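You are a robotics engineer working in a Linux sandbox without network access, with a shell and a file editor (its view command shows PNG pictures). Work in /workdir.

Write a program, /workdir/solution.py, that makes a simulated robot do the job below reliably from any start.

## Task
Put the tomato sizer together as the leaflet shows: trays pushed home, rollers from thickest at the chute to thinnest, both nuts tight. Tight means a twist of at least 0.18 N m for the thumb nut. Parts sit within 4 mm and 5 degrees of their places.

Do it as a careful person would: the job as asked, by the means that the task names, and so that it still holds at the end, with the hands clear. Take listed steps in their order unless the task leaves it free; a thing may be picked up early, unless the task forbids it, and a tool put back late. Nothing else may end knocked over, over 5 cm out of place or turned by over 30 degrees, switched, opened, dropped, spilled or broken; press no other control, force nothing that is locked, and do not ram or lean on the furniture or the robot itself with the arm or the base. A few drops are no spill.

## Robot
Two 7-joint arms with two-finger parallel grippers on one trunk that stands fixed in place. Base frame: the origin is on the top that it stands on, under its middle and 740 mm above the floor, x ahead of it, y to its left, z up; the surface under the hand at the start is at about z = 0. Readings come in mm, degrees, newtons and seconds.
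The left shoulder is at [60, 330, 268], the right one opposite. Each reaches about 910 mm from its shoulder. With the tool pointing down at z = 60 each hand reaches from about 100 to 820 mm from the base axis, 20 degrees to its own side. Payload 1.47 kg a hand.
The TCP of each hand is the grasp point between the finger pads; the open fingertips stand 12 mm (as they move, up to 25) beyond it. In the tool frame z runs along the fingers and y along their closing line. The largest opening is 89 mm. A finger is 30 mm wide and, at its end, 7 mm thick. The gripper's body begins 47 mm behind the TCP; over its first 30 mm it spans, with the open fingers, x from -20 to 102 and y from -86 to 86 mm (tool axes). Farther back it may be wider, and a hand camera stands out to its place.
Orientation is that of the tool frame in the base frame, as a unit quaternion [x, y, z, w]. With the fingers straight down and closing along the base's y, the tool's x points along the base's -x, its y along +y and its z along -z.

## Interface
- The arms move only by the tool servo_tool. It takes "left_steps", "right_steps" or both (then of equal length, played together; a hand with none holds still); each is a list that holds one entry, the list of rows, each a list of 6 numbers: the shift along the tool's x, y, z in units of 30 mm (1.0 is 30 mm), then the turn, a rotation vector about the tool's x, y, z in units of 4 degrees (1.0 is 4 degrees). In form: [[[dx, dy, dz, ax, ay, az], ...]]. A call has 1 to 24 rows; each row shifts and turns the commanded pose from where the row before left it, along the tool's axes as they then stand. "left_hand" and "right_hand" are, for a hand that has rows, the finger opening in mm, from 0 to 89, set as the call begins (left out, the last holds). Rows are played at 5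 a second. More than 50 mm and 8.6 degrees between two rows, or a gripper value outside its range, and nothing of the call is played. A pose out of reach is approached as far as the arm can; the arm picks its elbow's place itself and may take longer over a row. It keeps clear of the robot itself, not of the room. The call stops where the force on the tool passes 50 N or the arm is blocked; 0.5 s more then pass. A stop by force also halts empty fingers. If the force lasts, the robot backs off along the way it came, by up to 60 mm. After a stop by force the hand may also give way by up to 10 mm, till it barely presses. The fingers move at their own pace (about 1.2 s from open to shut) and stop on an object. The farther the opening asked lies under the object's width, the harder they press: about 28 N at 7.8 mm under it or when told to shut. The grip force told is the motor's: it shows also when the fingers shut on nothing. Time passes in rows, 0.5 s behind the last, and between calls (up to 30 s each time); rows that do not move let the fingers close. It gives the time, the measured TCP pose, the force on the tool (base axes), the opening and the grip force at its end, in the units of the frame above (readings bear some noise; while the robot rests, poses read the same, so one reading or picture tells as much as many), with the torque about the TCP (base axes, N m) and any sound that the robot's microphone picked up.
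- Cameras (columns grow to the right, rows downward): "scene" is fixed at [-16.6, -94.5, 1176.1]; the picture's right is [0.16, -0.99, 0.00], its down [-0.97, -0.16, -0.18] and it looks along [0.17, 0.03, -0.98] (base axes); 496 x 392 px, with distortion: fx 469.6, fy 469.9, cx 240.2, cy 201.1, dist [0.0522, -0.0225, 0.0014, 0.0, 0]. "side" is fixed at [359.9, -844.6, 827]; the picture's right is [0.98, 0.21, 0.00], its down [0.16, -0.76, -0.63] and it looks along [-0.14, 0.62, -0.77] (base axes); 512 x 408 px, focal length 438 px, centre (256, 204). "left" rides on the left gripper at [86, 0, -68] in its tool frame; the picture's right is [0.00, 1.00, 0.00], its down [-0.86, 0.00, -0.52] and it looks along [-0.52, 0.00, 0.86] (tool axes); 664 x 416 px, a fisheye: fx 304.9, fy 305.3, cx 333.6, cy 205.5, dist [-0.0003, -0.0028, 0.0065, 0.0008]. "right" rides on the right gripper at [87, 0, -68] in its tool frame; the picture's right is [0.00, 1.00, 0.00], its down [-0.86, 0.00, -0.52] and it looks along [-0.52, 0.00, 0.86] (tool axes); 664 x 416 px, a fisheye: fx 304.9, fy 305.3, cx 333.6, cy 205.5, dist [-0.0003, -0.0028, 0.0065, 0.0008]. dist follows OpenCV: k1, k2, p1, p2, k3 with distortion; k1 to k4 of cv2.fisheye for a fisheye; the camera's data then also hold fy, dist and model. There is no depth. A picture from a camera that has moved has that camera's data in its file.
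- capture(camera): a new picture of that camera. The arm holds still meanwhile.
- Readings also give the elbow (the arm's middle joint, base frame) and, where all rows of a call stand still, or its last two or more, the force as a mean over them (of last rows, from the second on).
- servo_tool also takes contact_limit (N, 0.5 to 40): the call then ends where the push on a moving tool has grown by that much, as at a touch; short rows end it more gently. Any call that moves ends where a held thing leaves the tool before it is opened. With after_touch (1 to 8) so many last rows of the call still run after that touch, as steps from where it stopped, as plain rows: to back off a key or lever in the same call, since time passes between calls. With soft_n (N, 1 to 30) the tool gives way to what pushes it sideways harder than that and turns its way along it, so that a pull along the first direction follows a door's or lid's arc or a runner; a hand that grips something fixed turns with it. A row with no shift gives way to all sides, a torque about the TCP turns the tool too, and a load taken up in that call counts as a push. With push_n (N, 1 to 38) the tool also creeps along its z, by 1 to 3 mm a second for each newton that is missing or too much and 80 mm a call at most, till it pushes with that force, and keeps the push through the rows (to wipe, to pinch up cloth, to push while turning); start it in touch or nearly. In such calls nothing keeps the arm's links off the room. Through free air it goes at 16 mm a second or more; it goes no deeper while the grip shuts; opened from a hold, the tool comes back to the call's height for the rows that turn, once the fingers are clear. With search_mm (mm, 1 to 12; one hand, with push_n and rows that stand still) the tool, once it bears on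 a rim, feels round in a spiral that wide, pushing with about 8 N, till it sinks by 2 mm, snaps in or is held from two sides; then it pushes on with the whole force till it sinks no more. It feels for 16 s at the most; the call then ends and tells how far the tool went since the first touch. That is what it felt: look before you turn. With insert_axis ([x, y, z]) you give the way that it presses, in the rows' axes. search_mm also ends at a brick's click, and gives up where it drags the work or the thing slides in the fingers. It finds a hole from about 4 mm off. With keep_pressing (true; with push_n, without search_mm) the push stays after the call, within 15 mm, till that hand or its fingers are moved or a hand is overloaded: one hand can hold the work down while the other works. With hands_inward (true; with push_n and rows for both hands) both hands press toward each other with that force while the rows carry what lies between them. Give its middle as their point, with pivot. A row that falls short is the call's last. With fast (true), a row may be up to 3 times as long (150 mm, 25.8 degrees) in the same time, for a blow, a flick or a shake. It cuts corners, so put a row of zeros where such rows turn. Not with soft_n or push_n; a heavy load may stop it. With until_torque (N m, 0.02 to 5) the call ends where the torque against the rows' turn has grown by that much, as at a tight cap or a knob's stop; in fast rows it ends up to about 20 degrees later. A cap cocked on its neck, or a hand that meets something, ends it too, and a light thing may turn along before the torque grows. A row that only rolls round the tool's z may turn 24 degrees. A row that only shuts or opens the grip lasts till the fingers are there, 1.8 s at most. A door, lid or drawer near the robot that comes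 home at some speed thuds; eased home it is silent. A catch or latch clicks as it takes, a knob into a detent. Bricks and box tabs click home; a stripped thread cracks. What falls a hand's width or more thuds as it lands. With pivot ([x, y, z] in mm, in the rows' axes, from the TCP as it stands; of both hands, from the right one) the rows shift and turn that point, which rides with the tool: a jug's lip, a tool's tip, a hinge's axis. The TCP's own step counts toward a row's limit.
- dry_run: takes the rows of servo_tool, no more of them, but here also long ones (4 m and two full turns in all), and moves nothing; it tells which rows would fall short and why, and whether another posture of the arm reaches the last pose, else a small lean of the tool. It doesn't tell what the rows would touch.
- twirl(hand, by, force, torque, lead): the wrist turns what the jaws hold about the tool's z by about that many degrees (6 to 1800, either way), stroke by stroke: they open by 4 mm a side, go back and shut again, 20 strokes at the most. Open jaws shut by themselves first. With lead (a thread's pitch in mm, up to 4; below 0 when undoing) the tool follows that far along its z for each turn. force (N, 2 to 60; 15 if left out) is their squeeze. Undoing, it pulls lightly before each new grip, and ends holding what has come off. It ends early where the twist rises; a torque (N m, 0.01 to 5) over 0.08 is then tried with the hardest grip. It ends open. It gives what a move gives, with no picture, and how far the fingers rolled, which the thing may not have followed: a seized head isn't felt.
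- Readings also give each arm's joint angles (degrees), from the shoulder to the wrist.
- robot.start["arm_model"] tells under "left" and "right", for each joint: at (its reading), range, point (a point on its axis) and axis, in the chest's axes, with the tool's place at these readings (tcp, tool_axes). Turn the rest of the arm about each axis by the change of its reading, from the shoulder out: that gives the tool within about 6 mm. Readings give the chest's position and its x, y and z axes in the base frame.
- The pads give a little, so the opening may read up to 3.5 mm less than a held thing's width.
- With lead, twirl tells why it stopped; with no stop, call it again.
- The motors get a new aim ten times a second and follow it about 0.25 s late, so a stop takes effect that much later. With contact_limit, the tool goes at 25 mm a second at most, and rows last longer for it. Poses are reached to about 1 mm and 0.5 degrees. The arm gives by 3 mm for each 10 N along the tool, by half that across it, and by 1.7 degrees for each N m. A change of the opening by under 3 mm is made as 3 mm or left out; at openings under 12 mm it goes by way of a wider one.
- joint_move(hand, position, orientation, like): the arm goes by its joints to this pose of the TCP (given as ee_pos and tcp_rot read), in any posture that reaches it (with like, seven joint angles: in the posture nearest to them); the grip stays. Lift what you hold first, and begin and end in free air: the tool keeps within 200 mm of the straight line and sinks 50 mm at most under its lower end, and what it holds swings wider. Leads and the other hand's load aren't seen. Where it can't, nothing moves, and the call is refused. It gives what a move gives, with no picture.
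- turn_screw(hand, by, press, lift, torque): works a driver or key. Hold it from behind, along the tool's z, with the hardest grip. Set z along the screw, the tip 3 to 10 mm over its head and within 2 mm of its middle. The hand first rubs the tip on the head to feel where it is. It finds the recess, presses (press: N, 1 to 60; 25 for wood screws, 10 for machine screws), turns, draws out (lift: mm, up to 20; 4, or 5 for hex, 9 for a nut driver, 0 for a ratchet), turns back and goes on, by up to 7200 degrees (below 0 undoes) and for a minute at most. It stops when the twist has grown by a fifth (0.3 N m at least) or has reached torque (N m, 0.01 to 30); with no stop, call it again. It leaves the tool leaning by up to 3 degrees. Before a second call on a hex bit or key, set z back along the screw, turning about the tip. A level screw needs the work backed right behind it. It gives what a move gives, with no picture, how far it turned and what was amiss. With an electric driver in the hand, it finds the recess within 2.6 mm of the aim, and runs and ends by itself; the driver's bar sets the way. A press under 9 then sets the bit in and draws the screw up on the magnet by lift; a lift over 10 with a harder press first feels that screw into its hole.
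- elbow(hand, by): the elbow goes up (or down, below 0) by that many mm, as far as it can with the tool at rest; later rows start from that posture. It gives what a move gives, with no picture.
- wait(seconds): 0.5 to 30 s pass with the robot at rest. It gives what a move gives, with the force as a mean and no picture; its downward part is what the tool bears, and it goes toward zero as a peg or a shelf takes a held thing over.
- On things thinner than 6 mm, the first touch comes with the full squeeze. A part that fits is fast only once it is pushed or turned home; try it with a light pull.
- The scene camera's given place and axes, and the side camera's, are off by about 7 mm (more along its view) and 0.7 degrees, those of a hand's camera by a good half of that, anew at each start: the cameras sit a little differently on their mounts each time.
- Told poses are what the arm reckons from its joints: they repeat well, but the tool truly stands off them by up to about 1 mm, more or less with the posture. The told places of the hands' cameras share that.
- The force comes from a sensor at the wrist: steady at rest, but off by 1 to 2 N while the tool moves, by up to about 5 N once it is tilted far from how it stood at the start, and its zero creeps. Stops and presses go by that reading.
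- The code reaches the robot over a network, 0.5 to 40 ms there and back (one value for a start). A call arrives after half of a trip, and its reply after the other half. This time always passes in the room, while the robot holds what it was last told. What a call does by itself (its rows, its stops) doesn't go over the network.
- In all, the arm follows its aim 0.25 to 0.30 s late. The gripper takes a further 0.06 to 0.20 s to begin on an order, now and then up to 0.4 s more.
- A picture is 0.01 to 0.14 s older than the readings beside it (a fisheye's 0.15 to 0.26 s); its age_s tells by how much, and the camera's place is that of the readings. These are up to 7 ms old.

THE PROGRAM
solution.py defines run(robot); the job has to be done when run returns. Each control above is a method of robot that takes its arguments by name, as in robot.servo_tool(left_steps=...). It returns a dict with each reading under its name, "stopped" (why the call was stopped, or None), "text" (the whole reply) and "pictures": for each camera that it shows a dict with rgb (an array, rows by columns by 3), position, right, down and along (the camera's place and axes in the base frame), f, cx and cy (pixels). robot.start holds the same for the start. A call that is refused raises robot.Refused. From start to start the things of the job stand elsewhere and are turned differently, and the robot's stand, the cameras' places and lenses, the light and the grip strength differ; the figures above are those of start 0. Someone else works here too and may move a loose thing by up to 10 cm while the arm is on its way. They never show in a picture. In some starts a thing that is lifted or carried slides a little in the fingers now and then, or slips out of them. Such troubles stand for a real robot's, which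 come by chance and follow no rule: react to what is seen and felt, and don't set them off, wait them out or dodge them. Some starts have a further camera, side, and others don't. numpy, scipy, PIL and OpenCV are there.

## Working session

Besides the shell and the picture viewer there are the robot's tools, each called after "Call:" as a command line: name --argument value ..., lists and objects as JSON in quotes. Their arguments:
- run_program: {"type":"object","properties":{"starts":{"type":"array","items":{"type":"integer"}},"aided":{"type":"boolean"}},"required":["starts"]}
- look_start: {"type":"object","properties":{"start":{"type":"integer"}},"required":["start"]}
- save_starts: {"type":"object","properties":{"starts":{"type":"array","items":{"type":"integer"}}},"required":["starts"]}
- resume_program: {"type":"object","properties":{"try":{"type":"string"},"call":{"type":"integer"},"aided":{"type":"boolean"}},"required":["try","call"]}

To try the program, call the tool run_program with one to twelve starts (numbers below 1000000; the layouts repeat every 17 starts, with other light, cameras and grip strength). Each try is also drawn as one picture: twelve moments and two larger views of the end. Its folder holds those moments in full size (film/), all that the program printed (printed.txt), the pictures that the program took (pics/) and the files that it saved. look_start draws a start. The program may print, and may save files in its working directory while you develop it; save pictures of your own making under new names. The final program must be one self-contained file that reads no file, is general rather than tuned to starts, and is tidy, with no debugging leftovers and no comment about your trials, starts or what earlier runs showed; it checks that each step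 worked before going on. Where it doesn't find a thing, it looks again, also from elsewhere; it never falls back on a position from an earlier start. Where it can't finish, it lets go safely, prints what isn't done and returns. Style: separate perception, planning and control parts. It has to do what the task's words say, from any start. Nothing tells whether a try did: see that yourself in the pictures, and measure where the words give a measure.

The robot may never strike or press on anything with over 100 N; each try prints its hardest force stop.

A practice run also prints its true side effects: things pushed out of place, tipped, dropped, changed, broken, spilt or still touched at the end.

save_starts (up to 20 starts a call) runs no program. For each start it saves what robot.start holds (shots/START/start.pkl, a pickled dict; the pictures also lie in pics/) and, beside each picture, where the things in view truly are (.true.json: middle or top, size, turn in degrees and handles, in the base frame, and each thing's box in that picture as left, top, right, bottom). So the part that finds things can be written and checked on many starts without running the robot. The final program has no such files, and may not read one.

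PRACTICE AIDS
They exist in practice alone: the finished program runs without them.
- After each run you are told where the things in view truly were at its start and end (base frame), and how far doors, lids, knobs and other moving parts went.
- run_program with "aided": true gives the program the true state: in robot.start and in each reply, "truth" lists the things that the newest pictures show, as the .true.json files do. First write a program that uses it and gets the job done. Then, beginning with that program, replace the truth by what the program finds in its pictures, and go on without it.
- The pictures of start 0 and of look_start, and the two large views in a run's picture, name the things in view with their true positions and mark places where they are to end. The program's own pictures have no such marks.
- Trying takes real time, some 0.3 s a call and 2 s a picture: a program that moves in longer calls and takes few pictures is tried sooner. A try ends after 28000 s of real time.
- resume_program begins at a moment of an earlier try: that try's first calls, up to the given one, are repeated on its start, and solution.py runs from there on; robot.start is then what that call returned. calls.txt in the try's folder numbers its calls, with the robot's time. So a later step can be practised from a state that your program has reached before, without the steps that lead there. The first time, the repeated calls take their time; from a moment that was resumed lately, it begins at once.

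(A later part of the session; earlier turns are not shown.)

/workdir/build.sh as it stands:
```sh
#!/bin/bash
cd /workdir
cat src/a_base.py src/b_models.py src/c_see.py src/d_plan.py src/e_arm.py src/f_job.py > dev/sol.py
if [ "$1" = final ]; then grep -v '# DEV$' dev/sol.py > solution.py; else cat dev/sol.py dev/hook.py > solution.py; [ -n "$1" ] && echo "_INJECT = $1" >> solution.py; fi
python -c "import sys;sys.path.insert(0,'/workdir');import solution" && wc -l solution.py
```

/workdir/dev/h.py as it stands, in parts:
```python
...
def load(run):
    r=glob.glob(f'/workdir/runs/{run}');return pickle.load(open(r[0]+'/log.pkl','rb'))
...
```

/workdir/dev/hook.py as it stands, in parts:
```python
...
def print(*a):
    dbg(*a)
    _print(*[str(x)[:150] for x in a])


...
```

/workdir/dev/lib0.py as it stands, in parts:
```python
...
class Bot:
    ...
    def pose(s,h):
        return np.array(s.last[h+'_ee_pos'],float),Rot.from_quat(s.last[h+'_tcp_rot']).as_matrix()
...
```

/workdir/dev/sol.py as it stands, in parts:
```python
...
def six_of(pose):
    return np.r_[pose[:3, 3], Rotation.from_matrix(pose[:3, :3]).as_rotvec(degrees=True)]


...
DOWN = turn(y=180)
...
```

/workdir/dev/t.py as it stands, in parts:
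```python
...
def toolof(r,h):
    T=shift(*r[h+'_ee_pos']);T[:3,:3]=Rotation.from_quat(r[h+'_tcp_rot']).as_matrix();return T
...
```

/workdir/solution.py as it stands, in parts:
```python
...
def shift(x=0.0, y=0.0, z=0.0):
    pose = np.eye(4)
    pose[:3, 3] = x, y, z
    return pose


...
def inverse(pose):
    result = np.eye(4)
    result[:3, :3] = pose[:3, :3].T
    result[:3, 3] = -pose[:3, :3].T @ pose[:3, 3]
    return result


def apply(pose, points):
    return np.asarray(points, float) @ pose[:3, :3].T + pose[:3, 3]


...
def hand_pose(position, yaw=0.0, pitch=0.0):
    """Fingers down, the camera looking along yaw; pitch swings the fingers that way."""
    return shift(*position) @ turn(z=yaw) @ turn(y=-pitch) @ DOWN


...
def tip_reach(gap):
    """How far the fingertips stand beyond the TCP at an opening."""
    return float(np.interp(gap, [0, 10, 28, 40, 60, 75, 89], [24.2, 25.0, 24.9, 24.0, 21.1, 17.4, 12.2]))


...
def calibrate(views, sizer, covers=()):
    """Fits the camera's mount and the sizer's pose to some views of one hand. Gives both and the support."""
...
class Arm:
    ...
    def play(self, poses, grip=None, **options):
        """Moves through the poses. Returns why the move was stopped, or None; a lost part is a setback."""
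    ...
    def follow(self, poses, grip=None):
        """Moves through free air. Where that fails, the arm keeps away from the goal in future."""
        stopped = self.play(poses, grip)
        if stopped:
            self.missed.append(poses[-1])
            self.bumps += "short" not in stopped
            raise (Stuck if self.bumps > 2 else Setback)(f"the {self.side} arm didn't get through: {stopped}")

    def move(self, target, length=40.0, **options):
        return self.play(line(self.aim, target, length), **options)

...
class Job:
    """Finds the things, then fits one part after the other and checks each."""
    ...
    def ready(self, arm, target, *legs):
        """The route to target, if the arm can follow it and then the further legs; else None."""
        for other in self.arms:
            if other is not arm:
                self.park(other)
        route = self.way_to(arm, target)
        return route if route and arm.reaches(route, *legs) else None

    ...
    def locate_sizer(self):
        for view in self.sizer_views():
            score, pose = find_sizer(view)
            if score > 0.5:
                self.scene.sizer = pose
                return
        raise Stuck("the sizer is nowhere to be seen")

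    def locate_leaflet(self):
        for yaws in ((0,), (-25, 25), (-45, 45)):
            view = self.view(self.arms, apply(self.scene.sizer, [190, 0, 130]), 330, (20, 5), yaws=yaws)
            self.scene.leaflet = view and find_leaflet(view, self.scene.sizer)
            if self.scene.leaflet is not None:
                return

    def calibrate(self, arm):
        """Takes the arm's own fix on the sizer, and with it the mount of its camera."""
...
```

```bash
cd /workdir/dev && grep -v review ../runs/017_start11/dbg.txt | cut -c1-170 | sed -n 15,75p; grep -B12 -A14 "in front of" ../runs/017_start31/dbg.txt | grep -v review | cut -c1-170; python - <<'E'
from h import *
for run in ('017_start11','017_start31'):
    L=load(run)
    for i,(n,kw,r) in enumerate(L):
        if n=='servo_tool' and kw.get('contact_limit')==6 and r['stopped']:
            h='left' if 'left_steps' in kw else 'right';print(run,i,h,r[h+'_ee_pos'],six_of(toolof(r,h)@DOWN)[3:].round(),r[h+'_contact_force'],r[h+'_finger_gap'],len(kw[h+'_steps'][0]),r['stopped'][:18],np.round(r[h+'_joint angles']))
E
```

```text
  refit red tray [0.3 0.3 0.  0.  0.  0.2] 0.99 1.0 #98
  hold [-0.2 -0.1 -1.1 -0.  -0.  -0. ] 0.93 0.69 #103
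  hold [-0.1 -0.   0.  -0.  -0.1 -0. ] 0.96 0.78 #109
  tray height -0.7 #112
  push try right 26 [ 257.   58.   43. -237.   -0.   -0.] True #118
  push -0.3 [-2.5  0.3  0.7] stopped in row 10 (right hand): touch #122
  confirm red tray [0.2 0.3 1.4 0.  0.2 0.1] 1.6 0.98 0.74 #126
  try right green tray [ 157.   10.   36. -234.   -0.  -20.] [364.  63.  52. -57.  -0. -20.] 68.0 True True #127
PLAN green tray right 243.4 #128
  refit green tray [ 0.3  0.3  0.   0.   0.  -0.3] 0.79 1.0 #130
  hold [-0.4  0.   0.6  0.  -0.   0. ] 0.54 0.84 #135
  hold [ 0.6  0.   0.2  0.  -0.4  0.1] 0.94 0.48 #142
  tray height -0.6 #145
  push try right 0 [ 339.   69.   39. -249.   -0.   12.] True #151
Trying again: the fingers met something in front of the green tray. #154
lead green tray [262.8   2.8   0. ] #172
  locate green tray 3 2676 [262.7   4.5  22.3] 5 0.4 0.63 0.72 1.0 [(np.float64(0.92), 5), (np.float64(0.76), 176), (np.float64(0.74), 5), (np.float64(0.69), 175)] #187
  push try right 0 [ 346.   69.   39. -252.    3.    4.] True #188
Trying again: the fingers met something in front of the green tray. #190
lead green tray [262.7   4.5   0. ] #208
  locate green tray 3 2313 [262.5   4.8  28.3] 167 5.1 0.47 0.5 1.0 [(np.float64(0.67), 167), (np.float64(0.63), 14), (np.float64(0.56), 157), (np.float64(0.44), 23)] #22
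lead green tray [ 213.6 -292.6    0. ] #222
lead green tray [349.9 -55.2   0. ] #240
  locate green tray 3 1971 [262.6   6.2  21.4] 3 1.6 0.67 0.86 1.0 [(np.float64(1.01), 3), (np.float64(0.82), 2), (np.float64(0.79), 178), (np.float64(0.77), 0)] #255
  push try right 0 [ 349.   69.   39. -254.    0.    3.] True #256
Trying again: the fingers met something in front of the green tray. #258
lead green tray [262.6   6.2   0. ] #276
  locate green tray 3 2296 [263.3   7.2  22.7] 5 0.7 0.62 0.58 1.0 [(np.float64(0.85), 5), (np.float64(0.8), 177), (np.float64(0.75), 4), (np.float64(0.66), 175)] #290
  push try right 0 [ 349.   69.   38. -254.   -4.    4.] True #291
Trying again: the fingers met something in front of the green tray. #293
lead green tray [263.3   7.2   0. ] #311
  locate green tray 3 2399 [263.    6.6  22.2] 5 0.6 0.65 0.7 1.0 [(np.float64(0.93), 5), (np.float64(0.76), 4), (np.float64(0.72), 171), (np.float64(0.69), 176)] #325
  push try right 0 [ 347.   69.   38. -253.   -3.    4.] True #326
Trying again: the fingers met something in front of the green tray. #328
lead green tray [263.    6.6   0. ] #346
  locate green tray 3 2359 [262.2   6.8  21.9] 4 0.5 0.65 0.67 1.0 [(np.float64(0.92), 4), (np.float64(0.82), 0), (np.float64(0.74), 4), (np.float64(0.72), 165)] #360
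  push try right 0 [ 349.   69.   37. -254.   -2.    4.] True #361
Trying again: the fingers met something in front of the green tray. #363
lead green tray [262.2   6.8   0. ] #381
  locate green tray 3 2276 [262.3   5.   27.9] 167 5.1 0.49 0.5 1.0 [(np.float64(0.69), 167), (np.float64(0.65), 14), (np.float64(0.54), 158), (np.float64(0.41), 22)] #39
lead green tray [349.9 -55.2   0. ] #395
  locate green tray 3 1937 [262.5   6.1  21.3] 3 1.6 0.72 0.79 1.0 [(np.float64(1.04), 3), (np.float64(0.86), 177), (np.float64(0.83), 0), (np.float64(0.77), 2)] #410
  push try right 0 [ 349.   69.   39. -254.    0.    3.] True #411
Trying again: the fingers met something in front of the green tray. #413
lead green tray [262.5   6.1   0. ] #431
  locate green tray 3 2314 [261.7   4.8  17. ] 0 0.0 0.54 0.48 1.0 [(np.float64(0.81), 0), (np.float64(0.65), 163), (np.float64(0.55), 157), (np.float64(0.41), 23)] #445
lead green tray [349.9 -55.2   0. ] #445
  locate green tray 3 1950 [262.4   6.   21.5] 4 0.9 0.67 0.77 1.0 [(np.float64(0.97), 4), (np.float64(0.79), 0), (np.float64(0.78), 3), (np.float64(0.77), 178)] #460
  push try right 0 [ 349.   69.   39. -254.    1.    3.] True #461
Trying again: the fingers met something in front of the green tray. #463
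lead green tray [262.4   6.    0. ] #481
  locate green tray 3 2327 [262.6   5.1  27.1] 168 4.6 0.52 0.5 1.0 [(np.float64(0.72), 168), (np.float64(0.67), 14), (np.float64(0.55), 158), (np.float64(0.43), 22)] #49
lead green tray [349.9 -55.2   0. ] #495
  locate green tray 3 2032 [263.1   6.1  22.2] 3 2.3 0.62 0.81 1.0 [(np.float64(0.95), 3), (np.float64(0.75), 178), (np.float64(0.73), 2), (np.float64(0.64), 178)] #510
  push try right 0 [ 349.   69.   40. -254.    1.    3.] True #511
Trying again: the fingers met something in front of the green tray. #513
lead green tray [263.1   6.1   0. ] #531
  locate green tray 3 2349 [262.7   7.1  22.5] 5 1.0 0.66 0.75 1.0 [(np.float64(0.95), 5), (np.float64(0.74), 4), (np.float64(0.72), 171), (np.float64(0.68), 176)] #545
  push try right 0 [ 349.   69.   38. -254.   -2.    4.] True #546
Trying again: the fingers met something in front of the green tray. #548
lead green tray [262.7   7.1   0. ] #566
  push -0.2 [-1.5  0.2 -0.1] stopped in row 10 (right hand): touch #122
  confirm yellow tray [-0.3 -0.6  0.3 -0.1 -0.3  0.2] 0.8 0.66 0.73 #126
  try right aside red tray [162.   6.  34. -80.   0.  32.] [ 311.  -52.   75. -128.    0.   32.] 68.0 True True #127
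PLAN aside right 271.8 #128
  refit red tray [-2.7 -0.2  0.   0.   0.   0.4] 1.0 1.0 #130
  try right red tray [ 316.  -51.   38. -309.    0.  -10.] [ 204.    5.   54. -185.    0.  -10.] 68.0 True True #141
PLAN red tray right 305.1 #143
  refit red tray [ 0.8  1.6  0.   0.   0.  -0. ] 1.0 1.0 #145
  hold [ 1.   0.1 -0.3 -0.   0.  -0.1] 0.99 0.74 #150
  hold [-0.5 -0.3  0.4  0.  -0.1  0.1] 1.0 0.67 #157
  tray height -0.7 #160
  push try right 26 [ 189.    5.   43. -185.    0.   -0.] True #166
Trying again: the fingers met something in front of the red tray. #168
lead red tray [ 323.9 -312.7    0. ] #186
  locate red tray 3 3093 [ 324.6 -312.    20.9] 1 2.6 0.85 0.69 1.0 [(np.float64(1.12), 1), (np.float64(0.92), 177), (np.float64(0.89), 1), (np.float64(0.82), 0)] #201
  push try right 26 [ 194.    5.   44. -185.   -0.  -11.] True #202
  push 0.3 [-1.2  0.1  0.2] stopped in row 10 (right hand): touch #206
  confirm red tray [ 0.   1.9  0.9 -0.1  0.3  0.3] 2.3 0.96 0.69 #210
  try right thickest roller [ 270.   63.   44. -251.    0.   -0.] [ 376.   25.  119. -205.    0.   -0.] 58.0 True True #211
PLAN thickest roller right 417.1 #212
  refit thickest roller [-0.7 -0.7  0.   0.   0.   0. ] 0.92 1.0 #214
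  hold [-1.7 -0.1 -0.4 -0.  -0.3  0.2] 0.89 0.5 #222
  lay -0.7 [ 0.5  0.7 -0.5] #225
  confirm thickest roller [ 1.4  0.5  0.4  0.   0.  -0.1] 1.6 0.94 1.0 #230
017_start11 153 right [181.6, -12.5, 48.6] [  19.    0. -179.] [-1.8, -0.4, 4.8] 0.0 10 stopped in row 10  [  8. -10.  68. 159.  -5.  22.  81.]
017_start11 189 right [184.6, -7.3, 49.4] [ -7.   4. 176.] [-1.1, -0.2, 1.5] 0.0 10 stopped in row 10  [ 38.  -2.  32. 153.  -8.  30.  81.]
017_start11 257 right [184.2, -4.1, 49.0] [ -4.   1. 175.] [-0.8, -0.4, 1.4] 0.0 9 stopped in row 9 ( [ 62.  -2.   8. 154.  -6.  28.  80.]
017_start11 292 right [184.7, -4.2, 48.1] [ -6.  -5. 175.] [-0.5, -0.2, 1.1] 0.0 10 stopped in row 10  [ 66.  -3.   4. 157.  -7.  22.  81.]
017_start11 327 right [184.8, -4.2, 48.4] [ -6.  -5. 176.] [-0.3, -0.2, 1.0] 0.0 10 stopped in row 10  [ 72.  -3.  -3. 157.  -7.  22.  80.]
017_start11 362 right [184.1, -3.7, 48.3] [ -6.  -3. 175.] [-0.7, -0.5, 2.0] 0.0 9 stopped in row 9 ( [ 76.  -3.  -6. 156.  -8.  24.  82.]
017_start11 412 right [184.8, -4.4, 49.0] [ -4.   1. 174.] [-0.2, -0.5, 1.8] 0.0 9 stopped in row 9 ( [ 79.  -2. -10. 154.  -7.  28.  82.]
017_start11 462 right [183.9, -2.8, 49.2] [ -5.   2. 175.] [-0.7, -0.1, 1.1] 0.0 10 stopped in row 10  [ 85.  -1. -15. 153.  -8.  29.  82.]
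017_start11 512 right [185.3, -3.9, 48.9] [ -4.   1. 175.] [-0.5, -0.7, 1.5] 0.0 10 stopped in row 10  [ 88.  -2. -19. 154.  -7.  28.  81.]
017_start11 547 right [184.6, -3.4, 48.6] [ -6.  -4. 175.] [-0.5, -0.6, 1.2] 0.0 10 stopped in row 10  [ 89.  -3. -20. 157. -11.  23.  84.]
017_start11 582 right [184.1, -3.0, 49.7] [ -5.   6. 175.] [-0.3, -0.7, 1.7] 0.0 9 stopped in row 9 ( [ 92.  -0. -21. 151.  -9.  32.  83.]
017_start11 632 right [185.3, -3.1, 49.1] [ -5.   2. 175.] [-0.4, -0.4, 1.3] 0.0 9 stopped in row 9 ( [ 91.  -1. -21. 153.  -8.  29.  82.]
017_start11 682 right [184.3, -3.3, 49.1] [ -4.   1. 175.] [-0.2, -0.8, 2.1] 0.0 10 stopped in row 10  [ 92.  -2. -22. 154.  -7.  28.  82.]
017_start11 717 right [184.9, -3.3, 48.1] [ -6.  -5. 175.] [-0.3, -0.8, 1.8] 0.0 10 stopped in row 10  [ 95.  -3. -26. 157. -11.  22.  84.]
```

```bash
cd /workdir/dev && python - <<'E'
from h import *
L=load('017_start11');last=None
for i,(n,kw,r) in enumerate(L[:300]):
    for t in (r.get('truth') or []) if n!='note' and i>140 else []:
        if t['name']=='catch tray' and t['centre'][0]<300 and t['centre'][1]>-30 and t!=last: print(i,t);last=t
E
python h.py calls 017_start11 144 156 | cut -c1-250; python h.py calls 017_start31 164 170 | cut -c1-450; python h.py pics 017_start11 160 165 171 177 181 186
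```

```text
141 {'name': 'catch tray', 'centre': [218.0, -7.0, 33.0], 'size': [50.0, 134.0, 34.0], 'yaw': -84.0, 'tilt': 0, 'foot_top_z': [16.0, 50.0]}
143 {'name': 'catch tray', 'centre': [218.0, -6.0, 34.0], 'size': [50.0, 134.0, 34.0], 'yaw': -84.0, 'tilt': 0, 'foot_top_z': [17.0, 51.0]}
144 {'name': 'catch tray', 'centre': [219.0, -6.0, 21.0], 'size': [50.0, 134.0, 34.0], 'yaw': -84.0, 'tilt': 0, 'foot_top_z': [4.0, 38.0]}
145 {'name': 'catch tray', 'centre': [218.0, -6.0, 22.0], 'size': [50.0, 134.0, 34.0], 'yaw': -84.0, 'tilt': 1, 'foot_top_z': [4.0, 39.0]}
146 {'name': 'catch tray', 'centre': [241.0, -3.0, 22.0], 'size': [50.0, 134.0, 34.0], 'yaw': -84.0, 'tilt': 1, 'foot_top_z': [4.0, 40.0]}
147 {'name': 'catch tray', 'centre': [249.0, 3.0, 22.0], 'size': [50.0, 134.0, 34.0], 'yaw': -90.0, 'tilt': 0, 'foot_top_z': [4.0, 39.0]}
148 {'name': 'catch tray', 'centre': [248.0, 3.0, 20.0], 'size': [50.0, 134.0, 34.0], 'yaw': -90.0, 'tilt': 3, 'foot_top_z': [0.0, 40.0]}
154 {'name': 'catch tray', 'centre': [248.0, 6.0, 20.0], 'size': [50.0, 134.0, 34.0], 'yaw': -93.0, 'tilt': 3, 'foot_top_z': [0.0, 41.0]}
155 {'name': 'catch tray', 'centre': [248.0, 6.0, 20.0], 'size': [50.0, 134.0, 34.0], 'yaw': -93.0, 'tilt': 3, 'foot_top_z': [0.0, 40.0]}
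190 {'name': 'catch tray', 'centre': [249.0, 7.0, 20.0], 'size': [50.0, 134.0, 34.0], 'yaw': -95.0, 'tilt': 3, 'foot_top_z': [0.0, 41.0]}
257 {'name': 'catch tray', 'centre': [249.0, 8.0, 20.0], 'size': [50.0, 134.0, 34.0], 'yaw': -95.0, 'tilt': 3, 'foot_top_z': [0.0, 41.0]}
294 {'name': 'catch tray', 'centre': [249.0, 7.0, 20.0], 'size': [50.0, 134.0, 34.0], 'yaw': -94.0, 'tilt': 3, 'foot_top_z': [0.0, 41.0]}
144 servo_tool 9 {'contact_limit': 3.0} 270.7 [224.4, -5.7, 40.7] [-0.8, 0.0, 0.2] 50.0 [ 40   1  26 155 -52  22 -72] ["stopped in row 9 (right hand): the force on the tool changed by as much as was asked; the commanded pose now lies on the row's lin
145 servo_tool 1 {} 271.4 [223.3, -5.8, 41.2] [-0.6, -0.1, 1.1] 50.0 [ 40   1  26 155 -51  22 -73] []
146 servo_tool 7 {'contact_limit': 9} 273.4 [246.8, -2.7, 41.4] [-0.6, 0.0, 0.1] 50.0 [ 38   3  24 152 -52  22 -76] []
147 servo_tool 3 {'contact_limit': 9} 274.6 [254.3, 2.7, 41.2] [-0.7, 0.0, 0.3] 50.0 [ 38   5  24 150 -51  25 -71] []
148 servo_tool 1 {'right_hand': 60.0} 275.8 [254.6, 3.0, 40.3] [-0.8, 0.0, 0.2] 60.0 [ 38   5  24 150 -50  25 -72] []
149 servo_tool 5 {} 277.3 [254.2, 2.5, 110.3] [-0.6, 0.0, 0.1] 60.0 [ 41 -10  25 151 -25  32 -93] []
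150 dry_run 24 {} ['every row is in reach']
151 servo_tool 24 {'right_hand': 0.0} 285.8 [194.1, -10.2, 108.5] [-0.4, -0.1, 0.3] 0.0 [ 34 -19  37 156  12  35  28] []
152 servo_tool 6 {'right_hand': 0.0} 287.6 [182.5, -14.2, 83.9] [-0.7, 0.0, 0.1] 0.0 [ 22 -19  56 157   7  31  70] []
153 servo_tool 10 {'contact_limit': 6} 290.1 [181.6, -12.5, 48.6] [-1.8, -0.4, 4.8] 0.0 [  8 -10  68 159  -5  22  81] ["stopped in row 10 (right hand): the force on the tool changed by as much as was asked; the commanded pose now lies on the row's li
154 servo_tool 1 {'right_hand': 10.0} 291.7 [181.7, -12.3, 49.0] [-0.4, -0.6, 2.5] 9.6 [  8 -10  68 159  -5  22  81] []
155 servo_tool 7 {} 293.8 [182.5, -13.0, 169.0] [-0.6, 0.1, 0.2] 10.0 [ 31 -32  43 152  13  50  62] []
164 servo_tool 5 {} 336.6 [305.0, -312.1, 111.4] [0.4, 0.2, -0.3] 60.1 [-27 -31  32 161  19  58 -12] ['head pan, tilt: [-35.9, 59.6]']
165 dry_run 8 {} ['every row is in reach']
166 servo_tool 5 {'right_hand': 26.0} 339.3 [247.5, -312.5, 88.4] [0.3, 0.1, -0.3] 26.0 [-11 -57  25 181  25  56 -11] ['head pan, tilt: [-35.9, 59.6]']
167 servo_tool 10 {'contact_limit': 6} 340.3 [247.4, -312.5, 85.8] [0.1, 0.2, -0.2] 26.0 [-11 -56  25 181  25  55 -11] ["right hand out of reach, approached as far as the arm can: row 2 (row 2: the arm would meet the robot's body; short by 5.0 mm and 0.0 degrees)", 'head pan, tilt: [-35.9, 59.6]']
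168 servo_tool 1 {'right_hand': 36.0} 341.5 [247.4, -312.5, 85.7] [0.4, 0.1, -0.2] 36.0 [-11 -56  25 181  25  55 -11] ['head pan, tilt: [-35.9, 59.6]']
169 servo_tool 5 {} 343.1 [247.6, -312.7, 171.1] [0.2, 0.3, -0.3] 36.0 [-14 -66  18 170  17  75 -12] ['head pan, tilt: [-35.9, 59.6]']
```

View /workdir/dev/v/m1.png

```text
The path /workdir/dev/v/m1.png does not exist. Please provide a valid path.
```

```bash
cd /workdir && ls -la v/m1.png; cat dev/mont.py; python dev/h.py pics 017_start11 160 165 171 177 181 186
```

```text
-rw-r--r-- 1 agent agent 1640953 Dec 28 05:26 v/m1.png
import cv2,sys,numpy as np
def mont(ims,cols,out,scale=1):
    h=max(i.shape[0] for i in ims); w=max(i.shape[1] for i in ims)
    rows=(len(ims)+cols-1)//cols
    M=np.zeros((rows*h,cols*w,3),np.uint8)
    for k,i in enumerate(ims):
        r,c=divmod(k,cols); M[r*h:r*h+i.shape[0],c*w:c*w+i.shape[1]]=i
    if scale!=1: M=cv2.resize(M,None,fx=scale,fy=scale,interpolation=cv2.INTER_CUBIC if scale>1 else cv2.INTER_AREA)
    cv2.imwrite(out,M)
if __name__=='__main__':
    mont([cv2.imread(f) for f in sys.argv[4:]],int(sys.argv[2]),sys.argv[1],float(sys.argv[3]))
```

View /workdir/v/m1.png

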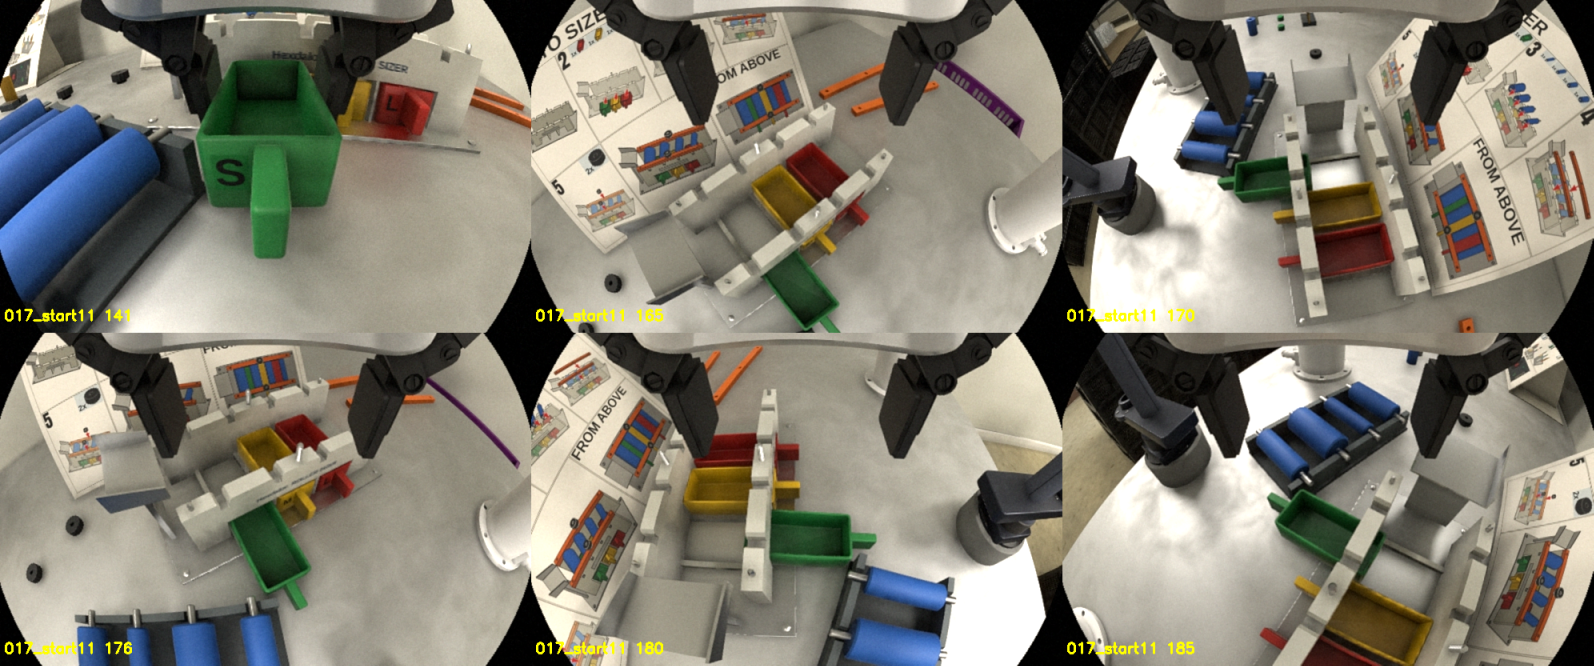

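```bash
cd /workdir && ./build.sh && cat >> solution.py <<'E'


def _run(robot):
    job = Job(robot)
    job.locate_sizer(); job.locate_leaflet()
    arm = job.arms[0]
    job.calibrate(arm)
    F = arm.sizer
    def probe(heading, gap, d, y=-56):
        # d: distance from the pad's face (heading 90) or the tool's axis (heading 0) to the wall's outer face
        x = -60 - d - (gap / 2 if heading % 180 else 0)
        top = F @ hand_pose([x, y, 78 + tip_reach(gap) + 6], heading)
        if np.linalg.norm(arm.aim[:3, 3] - top[:3, 3]) > 30 or abs(six_of(inverse(arm.aim) @ top)[5]) > 5:
            arm.follow(job.ready(arm, shift(z=30) @ top), gap)
        arm.move(top, 10, grip=gap); arm.play([top] * 2)
        s = arm.move(shift(z=-66) @ top, 2, contact_limit=3)
        p = apply(inverse(F), arm.pose[:3, 3])
        print("probe", heading, gap, d, "actual d", round(-60 - p[0] - (gap / 2 if heading % 180 else 0), 1), "tip below top", round(78 - (p[2] - tip_reach(gap)), 1), arm.force, bool(s))
        arm.move(top, 10)
    for d in (3, 6, 8, 9, 10, 11, 12, 13, 14, 16, 18, 21, 25): probe(90, 0, d)
    for d in (8, 10, 12, 14, 17, 21): probe(90, 40, d)
    for d in (12, 15, 16, 17, 19, 21): probe(180, 26, d)
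E
```

```text
2117 solution.py
```

Call:
run_program --starts '[7]'

```text
start 7: the program ran to its end; ended at 260 s after 142 calls; force stops 0; side effects: none; picture: runs/018_start7/film.png
truly, at the start (base frame, mm): catch tray middle [314.0, -376.0, 17.0], turned -103.0 degrees; catch tray middle [227.0, -510.0, 17.0], turned -79.0 degrees; catch tray middle [159.0, -193.0, 17.0], turned 152.0 degrees; thickest roller middle [243.0, 218.0, 30.0], turned -86.0 degrees; thick roller middle [235.0, 334.0, 30.0], turned -86.0 degrees; thin roller middle [247.0, 160.0, 30.0], turned -86.0 degrees; thinnest roller middle [239.0, 276.0, 30.0], turned -86.0 degrees; keeper bar middle [419.0, -382.0, 6.0], turned -94.0 degrees; keeper bar middle [513.0, -385.0, 6.0], turned -71.0 degrees; thumb nut middle [342.0, 186.0, 9.0], turned 83.0 degrees; thumb nut middle [366.0, 336.0, 9.0], turned 87.0 degrees; leaflet middle [603.0, -33.0, 133.0], turned -87.0 degrees; roller rack middle [242.0, 246.0, 17.0], turned -86.0 degrees
truly, at the end (base frame, mm): catch tray middle [314.0, -376.0, 17.0], turned -103.0 degrees; catch tray middle [227.0, -510.0, 17.0], turned -79.0 degrees; catch tray middle [159.0, -193.0, 17.0], turned 152.0 degrees; thickest roller middle [243.0, 218.0, 30.0], turned -86.0 degrees; thick roller middle [235.0, 334.0, 30.0], turned -86.0 degrees; thin roller middle [247.0, 160.0, 30.0], turned -86.0 degrees; thinnest roller middle [239.0, 276.0, 30.0], turned -86.0 degrees; keeper bar middle [419.0, -382.0, 6.0], turned -94.0 degrees; keeper bar middle [513.0, -385.0, 6.0], turned -71.0 degrees; thumb nut middle [342.0, 186.0, 9.0], turned 83.0 degrees; thumb nut middle [366.0, 336.0, 9.0], turned 87.0 degrees; leaflet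 middle [603.0, -33.0, 133.0], turned -87.0 degrees; guide roller middle [265.0, 490.0, 25.0], turned -90.0 degrees; roller rack middle [242.0, 246.0, 17.0], turned -86.0 degrees; retaining cap middle [345.0, 490.0, 8.0], turned -90.0 degrees; peel plate middle [425.0, 525.0, 36.0], turned -90.0 degrees
probe 90 0 3 actual d 3.1 tip below top -0.0 [-0.2 -0.3  1.2] True
probe 90 0 6 actual d 6.4 tip below top 1.3 [-0.1  0.1 -0.1] True
probe 90 0 8 actual d 7.5 tip below top 7.7 [0.2 0.1 0.4] True
probe 90 0 9 actual d 9.4 tip below top 8.0 [ 0.2 -0.4  0.8] True
probe 90 0 10 actual d 9.9 tip below top 7.7 [ 0.3 -0.1  0.5] True
probe 90 0 11 actual d 10.6 tip below top 8.0 [-0.3 -0.9  2.1] True
probe 90 0 12 actual d 12.2 tip below top 7.6 [-0.8 -1.1  3.1] True
probe 90 0 13 actual d 12.5 tip below top 7.9 [ 0.3 -0.1  0.8] True
probe 90 0 14 actual d 14.0 tip below top 40.8 [0.  0.1 0.4] True
probe 90 0 16 actual d 16.5 tip below top 43.0 [0.3 0.1 0.3] True
probe 90 0 18 actual d 18.0 tip below top 44.8 [ 0.1 -0.3  0. ] True
probe 90 0 21 actual d 20.9 tip below top 47.8 [-0.1 -0.6 -0.1] True
probe 90 0 25 actual d 25.0 tip below top 52.2 [-0.1 -0.5  0.2] True
probe 90 40 8 actual d 7.9 tip below top 7.3 [-0.1 -0.3  0.3] True
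probe 90 40 10 actual d 10.0 tip below top 8.0 [ 0.3 -0.3  0.5] True
probe 90 40 12 actual d 12.4 tip below top 7.6 [ 0.7 -0.5  0.6] True
probe 90 40 14 actual d 13.6 tip below top 7.6 [-1.1 -1.6  2.9] True
probe 90 40 17 actual d 17.1 tip below top 43.3 [-0.3  0.   0.2] True
probe 90 40 21 actual d 21.0 tip below top 47.3 [-0.3 -0.2  0.6] True
probe 180 26 12 actual d 11.4 tip below top -0.2 [-0.2 -0.2  0.1] True
probe 180 26 15 actual d 15.3 tip below top 12.4 [ 0.2 -0.1  0.2] True
probe 180 26 16 actual d 16.2 tip below top 58.1 [ 0.  -0.3 -0.3] False
probe 180 26 17 actual d 17.5 tip below top 58.4 [ 0.  -0.4  0.1] False
probe 180 26 19 actual d 18.8 tip below top 58.9 [ 0.4 -0.2 -0.1] False
probe 180 26 21 actual d 21.1 tip below top 58.6 [ 0.5 -0.1  0.1] False
```

```bash
cd /workdir && grep -v "review" runs/017_start28/dbg.txt | grep -v "green" | cut -c1-170 | awk 'NR>8' | grep -v "push try" | head -70
```

```text
  tray height 0.9 #79
  push -1.3 [-0.8 -0.7 -0.2] stopped in row 11 (right hand): touch #90
  confirm yellow tray [ 0.5 -1.8  0.6 -0.5 -0.1  0.1] 1.8 1.0 0.7 #94
  try right red tray [ 229.   85.   37. -279.   -0.  -10.] [ 265.   55.   53. -235.    0.  -10.] 68.0 True True #95
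PLAN red tray right 184.4 #96
  refit red tray [ 3.3 -0.8  0.   0.   0.   0.3] 0.98 1.0 #98
Trying again: the fingers met something above the red tray. #100
lead red tray [  98.8 -107.     0. ] #103
  locate red tray 3 5139 [  17.8 -162.5   17. ] 0 0.0 0.79 0.55 1.0 [(np.float64(1.09), 0), (np.float64(0.84), 180), (np.float64(0.83), 0), (np.float64(0.71), 180)] #122
  hold [ 0.3  0.1  1.   0.1 -0.   0.2] 0.52 0.8 #131
  hold [ 0.3  0.   0.   0.  -0.8  0.1] 0.95 0.6 #138
  tray height 0.3 #141
  push -1.2 [-11.9  -2.2   3. ] None #728
  try right aside red tray [ 188.  112.   36. -126.    0.  -20.] [ 230.  -42.   76. -228.   -0.  -20.] 68.0 False False #732
  try right aside red tray [ 188.  112.   36. -126.    0.  -20.] [ 230.  -46.   76. -134.    0.  -20.] 68.0 False False #732
  try right aside red tray [ 188.  112.   36. -126.    0.  -20.] [ 259.  -40.   76. -140.    0.  -20.] 68.0 False False #732
  try right aside red tray [ 182.  109.   36. -123.    0.  -20.] [ 222.  -40.   76. -230.   -0.  -20.] 68.0 False False #732
  try right aside red tray [ 182.  109.   36. -123.    0.  -20.] [ 222.  -48.   76. -132.    0.  -20.] 68.0 False False #732
  try right aside red tray [ 182.  109.   36. -123.    0.  -20.] [ 250.  -41.   76. -139.    0.  -20.] 68.0 False False #732
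  try right aside red tray [ 176.  106.   36. -120.    0.  -20.] [ 216.  -38.   76. -232.   -0.  -20.] 68.0 False False #732
  try right aside red tray [ 176.  106.   36. -120.    0.  -20.] [ 215.  -50.   76. -130.    0.  -20.] 68.0 False False #732
  try right aside red tray [ 176.  106.   36. -120.    0.  -20.] [ 243.  -43.   76. -137.    0.  -20.] 68.0 False False #732
  try right aside red tray [ 186.  111.   37. -125.    0.  -10.] [ 227.  -42.   77. -228.    0.  -10.] 68.0 False False #732
  try right aside red tray [ 186.  111.   37. -125.    0.  -10.] [ 227.  -47.   77. -133.    0.  -10.] 68.0 False False #732
  try right aside red tray [ 186.  111.   37. -125.    0.  -10.] [ 256.  -40.   77. -140.    0.  -10.] 68.0 False False #732
  try right aside red tray [ 176.  106.   36. -300.    0.   20.] [216. -38.  76. -52.  -0.  20.] 68.0 True False #732
  try right aside red tray [ 176.  106.   36. -300.    0.   20.] [ 215.  -50.   76. -310.   -0.   20.] 68.0 False False #732
  try right aside red tray [ 176.  106.   36. -300.    0.   20.] [216. -14.  76. -76.  -0.  20.] 68.0 True False #732
  try right aside red tray [ 182.  109.   36. -303.    0.   20.] [222. -40.  76. -50.  -0.  20.] 68.0 True False #732
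  try right aside red tray [ 182.  109.   36. -303.    0.   20.] [219. -17.  76. -73.  -0.  20.] 68.0 True False #732
  try right aside red tray [ 182.  109.   36. -303.    0.   20.] [ 222.  -48.   76. -312.   -0.   20.] 68.0 False False #732
  try right aside red tray [ 188.  112.   36. -306.    0.   20.] [230. -42.  76. -48.  -0.  20.] 68.0 False False #732
  try right aside red tray [ 188.  112.   36. -306.    0.   20.] [223. -20.  76. -70.  -0.  20.] 68.0 False False #732
  try right aside red tray [ 188.  112.   36. -306.    0.   20.] [212.  -9.  76. -80.  -0.  20.] 68.0 True False #732
  try right aside red tray [ 164.   98.   36. -112.    0.  -20.] [ 200.  -32.   76. -238.   -0.  -20.] 68.0 False False #732
  try right aside red tray [ 164.   98.   36. -112.    0.  -20.] [ 198.  -56.   76. -123.    0.  -20.] 68.0 False False #732
  try right aside red tray [ 164.   98.   36. -112.    0.  -20.] [ 223.  -48.   76. -132.    0.  -20.] 68.0 False False #732
  try right aside red tray [ 180.  108.   37. -122.    0.  -10.] [ 220.  -39.   77. -231.    0.  -10.] 68.0 False False #732
  try right aside red tray [ 180.  108.   37. -122.    0.  -10.] [ 219.  -49.   77. -131.    0.  -10.] 68.0 False False #732
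  try right aside red tray [ 180.  108.   37. -122.    0.  -10.] [ 247.  -42.   77. -138.    0.  -10.] 68.0 False False #732
  try right aside red tray [ 186.  111.   37. -305.   -0.   10.] [227. -42.  77. -48.  -0.  10.] 68.0 True False #732
  try right aside red tray [ 186.  111.   37. -305.   -0.   10.] [ 227.  -47.   77. -313.   -0.   10.] 68.0 False False #732
  try right aside red tray [ 186.  111.   37. -305.   -0.   10.] [221. -19.  77. -71.  -0.  10.] 68.0 True False #732
  try right aside red tray [ 164.   98.   36. -292.    0.   20.] [200. -32.  76. -58.  -0.  20.] 68.0 True False #732
  try right aside red tray [ 164.   98.   36. -292.    0.   20.] [ 198.  -56.   76. -303.   -0.   20.] 68.0 False False #732
  try right aside red tray [ 164.   98.   36. -292.    0.   20.] [219. -17.  76. -73.  -0.  20.] 68.0 True False #732
  try right aside red tray [ 188.  112.   36. -126.    0.  -20.] [ 230.  -42.   76. -228.   -0.  -20.] 59.0 False False #732
  try right aside red tray [ 188.  112.   36. -126.    0.  -20.] [ 230.  -46.   76. -134.    0.  -20.] 59.0 False False #732
  try right aside red tray [ 188.  112.   36. -126.    0.  -20.] [ 259.  -40.   76. -140.    0.  -20.] 59.0 False False #732
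  try right aside red tray [ 182.  109.   36. -123.    0.  -20.] [ 222.  -40.   76. -230.   -0.  -20.] 59.0 False False #732
  try right aside red tray [ 182.  109.   36. -123.    0.  -20.] [ 222.  -48.   76. -132.    0.  -20.] 59.0 False False #732
  try right aside red tray [ 182.  109.   36. -123.    0.  -20.] [ 250.  -41.   76. -139.    0.  -20.] 59.0 False False #732
  try right aside red tray [ 176.  106.   36. -120.    0.  -20.] [ 216.  -38.   76. -232.   -0.  -20.] 59.0 False False #732
  try right aside red tray [ 176.  106.   36. -120.    0.  -20.] [ 215.  -50.   76. -130.    0.  -20.] 59.0 False False #732
  try right aside red tray [ 176.  106.   36. -120.    0.  -20.] [ 243.  -43.   76. -137.    0.  -20.] 59.0 False False #732
  try right aside red tray [ 180.  108.   37. -302.   -0.   10.] [220. -39.  77. -51.  -0.  10.] 68.0 True False #732
  try right aside red tray [ 180.  108.   37. -302.   -0.   10.] [ 219.  -49.   77. -311.   -0.   10.] 68.0 False False #732
  try right aside red tray [ 180.  108.   37. -302.   -0.   10.] [232. -25.  77. -65.  -0.  10.] 68.0 True False #732
  try right aside red tray [ 175.  105.   37. -119.    0.  -10.] [ 213.  -37.   77. -233.    0.  -10.] 68.0 False False #732
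  try right aside red tray [ 175.  105.   37. -119.    0.  -10.] [ 240.  -44.   77. -136.    0.  -10.] 68.0 False False #732
  try right aside red tray [ 175.  105.   37. -119.    0.  -10.] [ 213.  -51.   77. -129.    0.  -10.] 68.0 True False #732
  try right aside red tray [ 193.  114.   37. -128.    0.  -10.] [ 236.  -44.   77. -226.    0.  -10.] 68.0 False False #732
  try right aside red tray [ 193.  114.   37. -128.    0.  -10.] [ 236.  -45.   77. -135.    0.  -10.] 68.0 False False #732
  try right aside red tray [ 193.  114.   37. -128.    0.  -10.] [ 265.  -38.   77. -141.    0.  -10.] 68.0 False False #732
  try right aside red tray [ 186.  111.   37. -125.    0.  -10.] [ 227.  -42.   77. -228.    0.  -10.] 59.0 False False #732
  try right aside red tray [ 186.  111.   37. -125.    0.  -10.] [ 227.  -47.   77. -133.    0.  -10.] 59.0 False False #732
  try right aside red tray [ 186.  111.   37. -125.    0.  -10.] [ 256.  -40.   77. -140.    0.  -10.] 59.0 False False #732
  try right aside red tray [ 166.   99.   34. -113.    0.  -32.] [ 202.  -33.   74. -237.    0.  -32.] 68.0 False False #732
  try right aside red tray [ 166.   99.   34. -113.    0.  -32.] [ 201.  -55.   74. -124.   -0.  -32.] 68.0 False False #732
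  try right aside red tray [ 166.   99.   34. -113.    0.  -32.] [ 226.  -47.   74. -133.   -0.  -32.] 68.0 False False #732
```

```bash
cd /workdir && python dev/h.py calls 017_start28 95 128 | grep -v "capture\|wait" | cut -c1-330 | sed "s/'head pan, tilt: [^']*'//"; python - <<'E'
import sys;sys.path.insert(0,'/workdir/dev')
from h import *
L=load('017_start28');last=None
for i,(n,kw,r) in enumerate(L[:135]):
    for t in (r.get('truth') or []) if n!='note' else []:
        if t['name']=='catch tray' and t['centre'][0]<120 and t!=last: print(i,t);last=t
for i,(n,kw,r) in enumerate(L):
    if n!='note' and 'passed its limit' in (r.get('stopped') or ''): print(i,n,r['stopped'])
E
python dev/h.py pics 017_start28 98 108 113 121; grep -n "would fall\|short" runs/017_start28/dbg.txt | head -3;  python dev/h.py calls 017_start28 731 742 | cut -c1-400
```

```text
95 servo_tool 8 {'right_hand': 89.0} 184.4 [78.1, -101.7, 106.6] [0.2, 0.1, 0.6] 88.8 [ 40 -52  42 171  48  64  56] []
98 servo_tool 5 {'right_hand': 68.0} 187.1 [81.4, -103.5, 94.7] [-0.1, 0.1, 0.8] 68.1 [ 40 -50  44 172  49  61  54] []
99 servo_tool 12 {'contact_limit': 6} 190.4 [81.7, -102.5, 45.4] [-0.4, 0.9, 2.3] 68.1 [ 49 -30  38 174  48  39  56] ["stopped in row 12 (right hand): the force on the tool changed by as much as was asked; the commanded pose now lies on the row's line, as far along as the tool got"]
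100 servo_tool 1 {'right_hand': 78.1} 191.6 [81.5, -103.9, 45.3] [-0.1, 0.3, 0.8] 78.1 [ 50 -30  38 175  48  39  56] []
101 servo_tool 7 {} 193.5 [81.1, -103.9, 170.8] [0.1, 0.5, 1.1] 78.1 [ 47 -56  26 165  32  73  64] []
102 servo_tool 1 {'right_hand': 89.0} 194.6 [81.1, -103.9, 170.7] [0.2, 0.2, 0.7] 88.8 [ 47 -55  26 165  32  73  64] []
103 servo_tool 24 {'right_hand': 89.0} 203.5 [301.1, -518.0, 284.9] [0.1, -0.1, 0.6] 88.8 [ -9 -36 -23 136 -12  79  35] []
104 servo_tool 8 {'right_hand': 89.0} 205.8 [144.7, -649.0, 320.9] [-0.2, 0.0, 0.2] 88.8 [-21 -41 -38 128 -24  87  25] []
105 dry_run 24 {} ['every row is in reach']
106 servo_tool 24 {'left_hand': 89.0} 211.3 [415.9, 183.1, 323.1] [0.5, 0.1, 1.0] 88.8 [ 27 -27  -9 130   9  66 -53] []
107 servo_tool 17 {'left_hand': 89.0} 215.3 [151.4, -77.7, 174.4] [0.8, -0.9, 1.1] 88.8 [  59   -8    8  137   34   52 -105] []
110 servo_tool 24 {'left_hand': 89.0} 221.9 [425.6, 377.3, 322.1] [0.4, 0.8, 0.9] 88.8 [  9 -30 -16 131  -2  69 -30] []
111 servo_tool 17 {'left_hand': 89.0} 225.8 [145.3, 649.0, 318.2] [0.5, 0.0, 0.8] 88.8 [-35 -35 -30 129 -17  83  17] []
112 dry_run 24 {} ['every row is in reach']
113 servo_tool 24 {'right_hand': 89.0} 231.4 [215.0, -163.5, 209.8] [-0.3, -0.6, 0.0] 88.8 [ 47 -63  -1 167   1  67 -10] []
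114 servo_tool 7 {'right_hand': 89.0} 233.3 [98.7, -132.6, 182.0] [0.0, 0.1, 0.7] 88.8 [ 70 -77   5 176  10  70 -20] []
117 dry_run 21 {} ['every row is in reach']
118 servo_tool 21 {'right_hand': 89.0} 239.6 [129.3, -125.0, 180.6] [0.2, 0.2, 0.9] 88.8 [ 34 -60  24 165  31  77  67] []
121 note examine
122 dry_run 23 {} ['every row is in reach']
123 servo_tool 18 {'right_hand': 89.0} 261.2 [213.2, -300.0, 106.0] [0.2, 0.2, 1.4] 88.8 [ -4 -46  -2 174  12  68  33] []
126 servo_tool 5 {'right_hand': 68.0} 264.0 [213.4, -301.7, 94.4] [0.2, 0.3, 1.4] 68.1 [ -4 -44  -2 175  12  65  32] []
127 servo_tool 12 {'contact_limit': 6} 267.0 [214.6, -302.5, 36.8] [-0.1, 0.1, 1.3] 68.1 [ -2 -28  -3 178  16  46  27] []
0 {'name': 'catch tray', 'centre': [85.0, -104.0, 17.0], 'size': [50.0, 134.0, 34.0], 'yaw': -103.0, 'tilt': 0, 'foot_top_z': [0.0, 34.0]}
98 {'name': 'catch tray', 'centre': [37.0, -137.0, 17.0], 'size': [50.0, 134.0, 34.0], 'yaw': -102.0, 'tilt': 0, 'foot_top_z': [0.0, 34.0]}
99 {'name': 'catch tray', 'centre': [5.0, -158.0, 17.0], 'size': [50.0, 134.0, 34.0], 'yaw': -102.0, 'tilt': 0, 'foot_top_z': [0.0, 34.0]}
100 {'name': 'catch tray', 'centre': [5.0, -159.0, 17.0], 'size': [50.0, 134.0, 34.0], 'yaw': -104.0, 'tilt': 0, 'foot_top_z': [0.0, 34.0]}
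149 servo_tool stopped in row 9 (right hand): the force on the tool passed its limit at 50 N (the readings are from after the stop); the commanded pose is now the measured one
731 capture {'camera': 'right'}
732 servo_tool 24 {'right_hand': 89.0} 1261.8 [269.5, -592.2, 283.4] [-0.8, -0.3, 0.3] 88.8 [ 20 -55 -49 133 -39  89  49] ['stops so far: 1, the hardest at 50 N']
733 servo_tool 6 {'right_hand': 89.0} 1263.7 [144.5, -648.6, 319.6] [-0.8, -0.2, 0.3] 88.8 [  7 -61 -48 125 -41 101  44] ['stops so far: 1, the hardest at 50 N']
```

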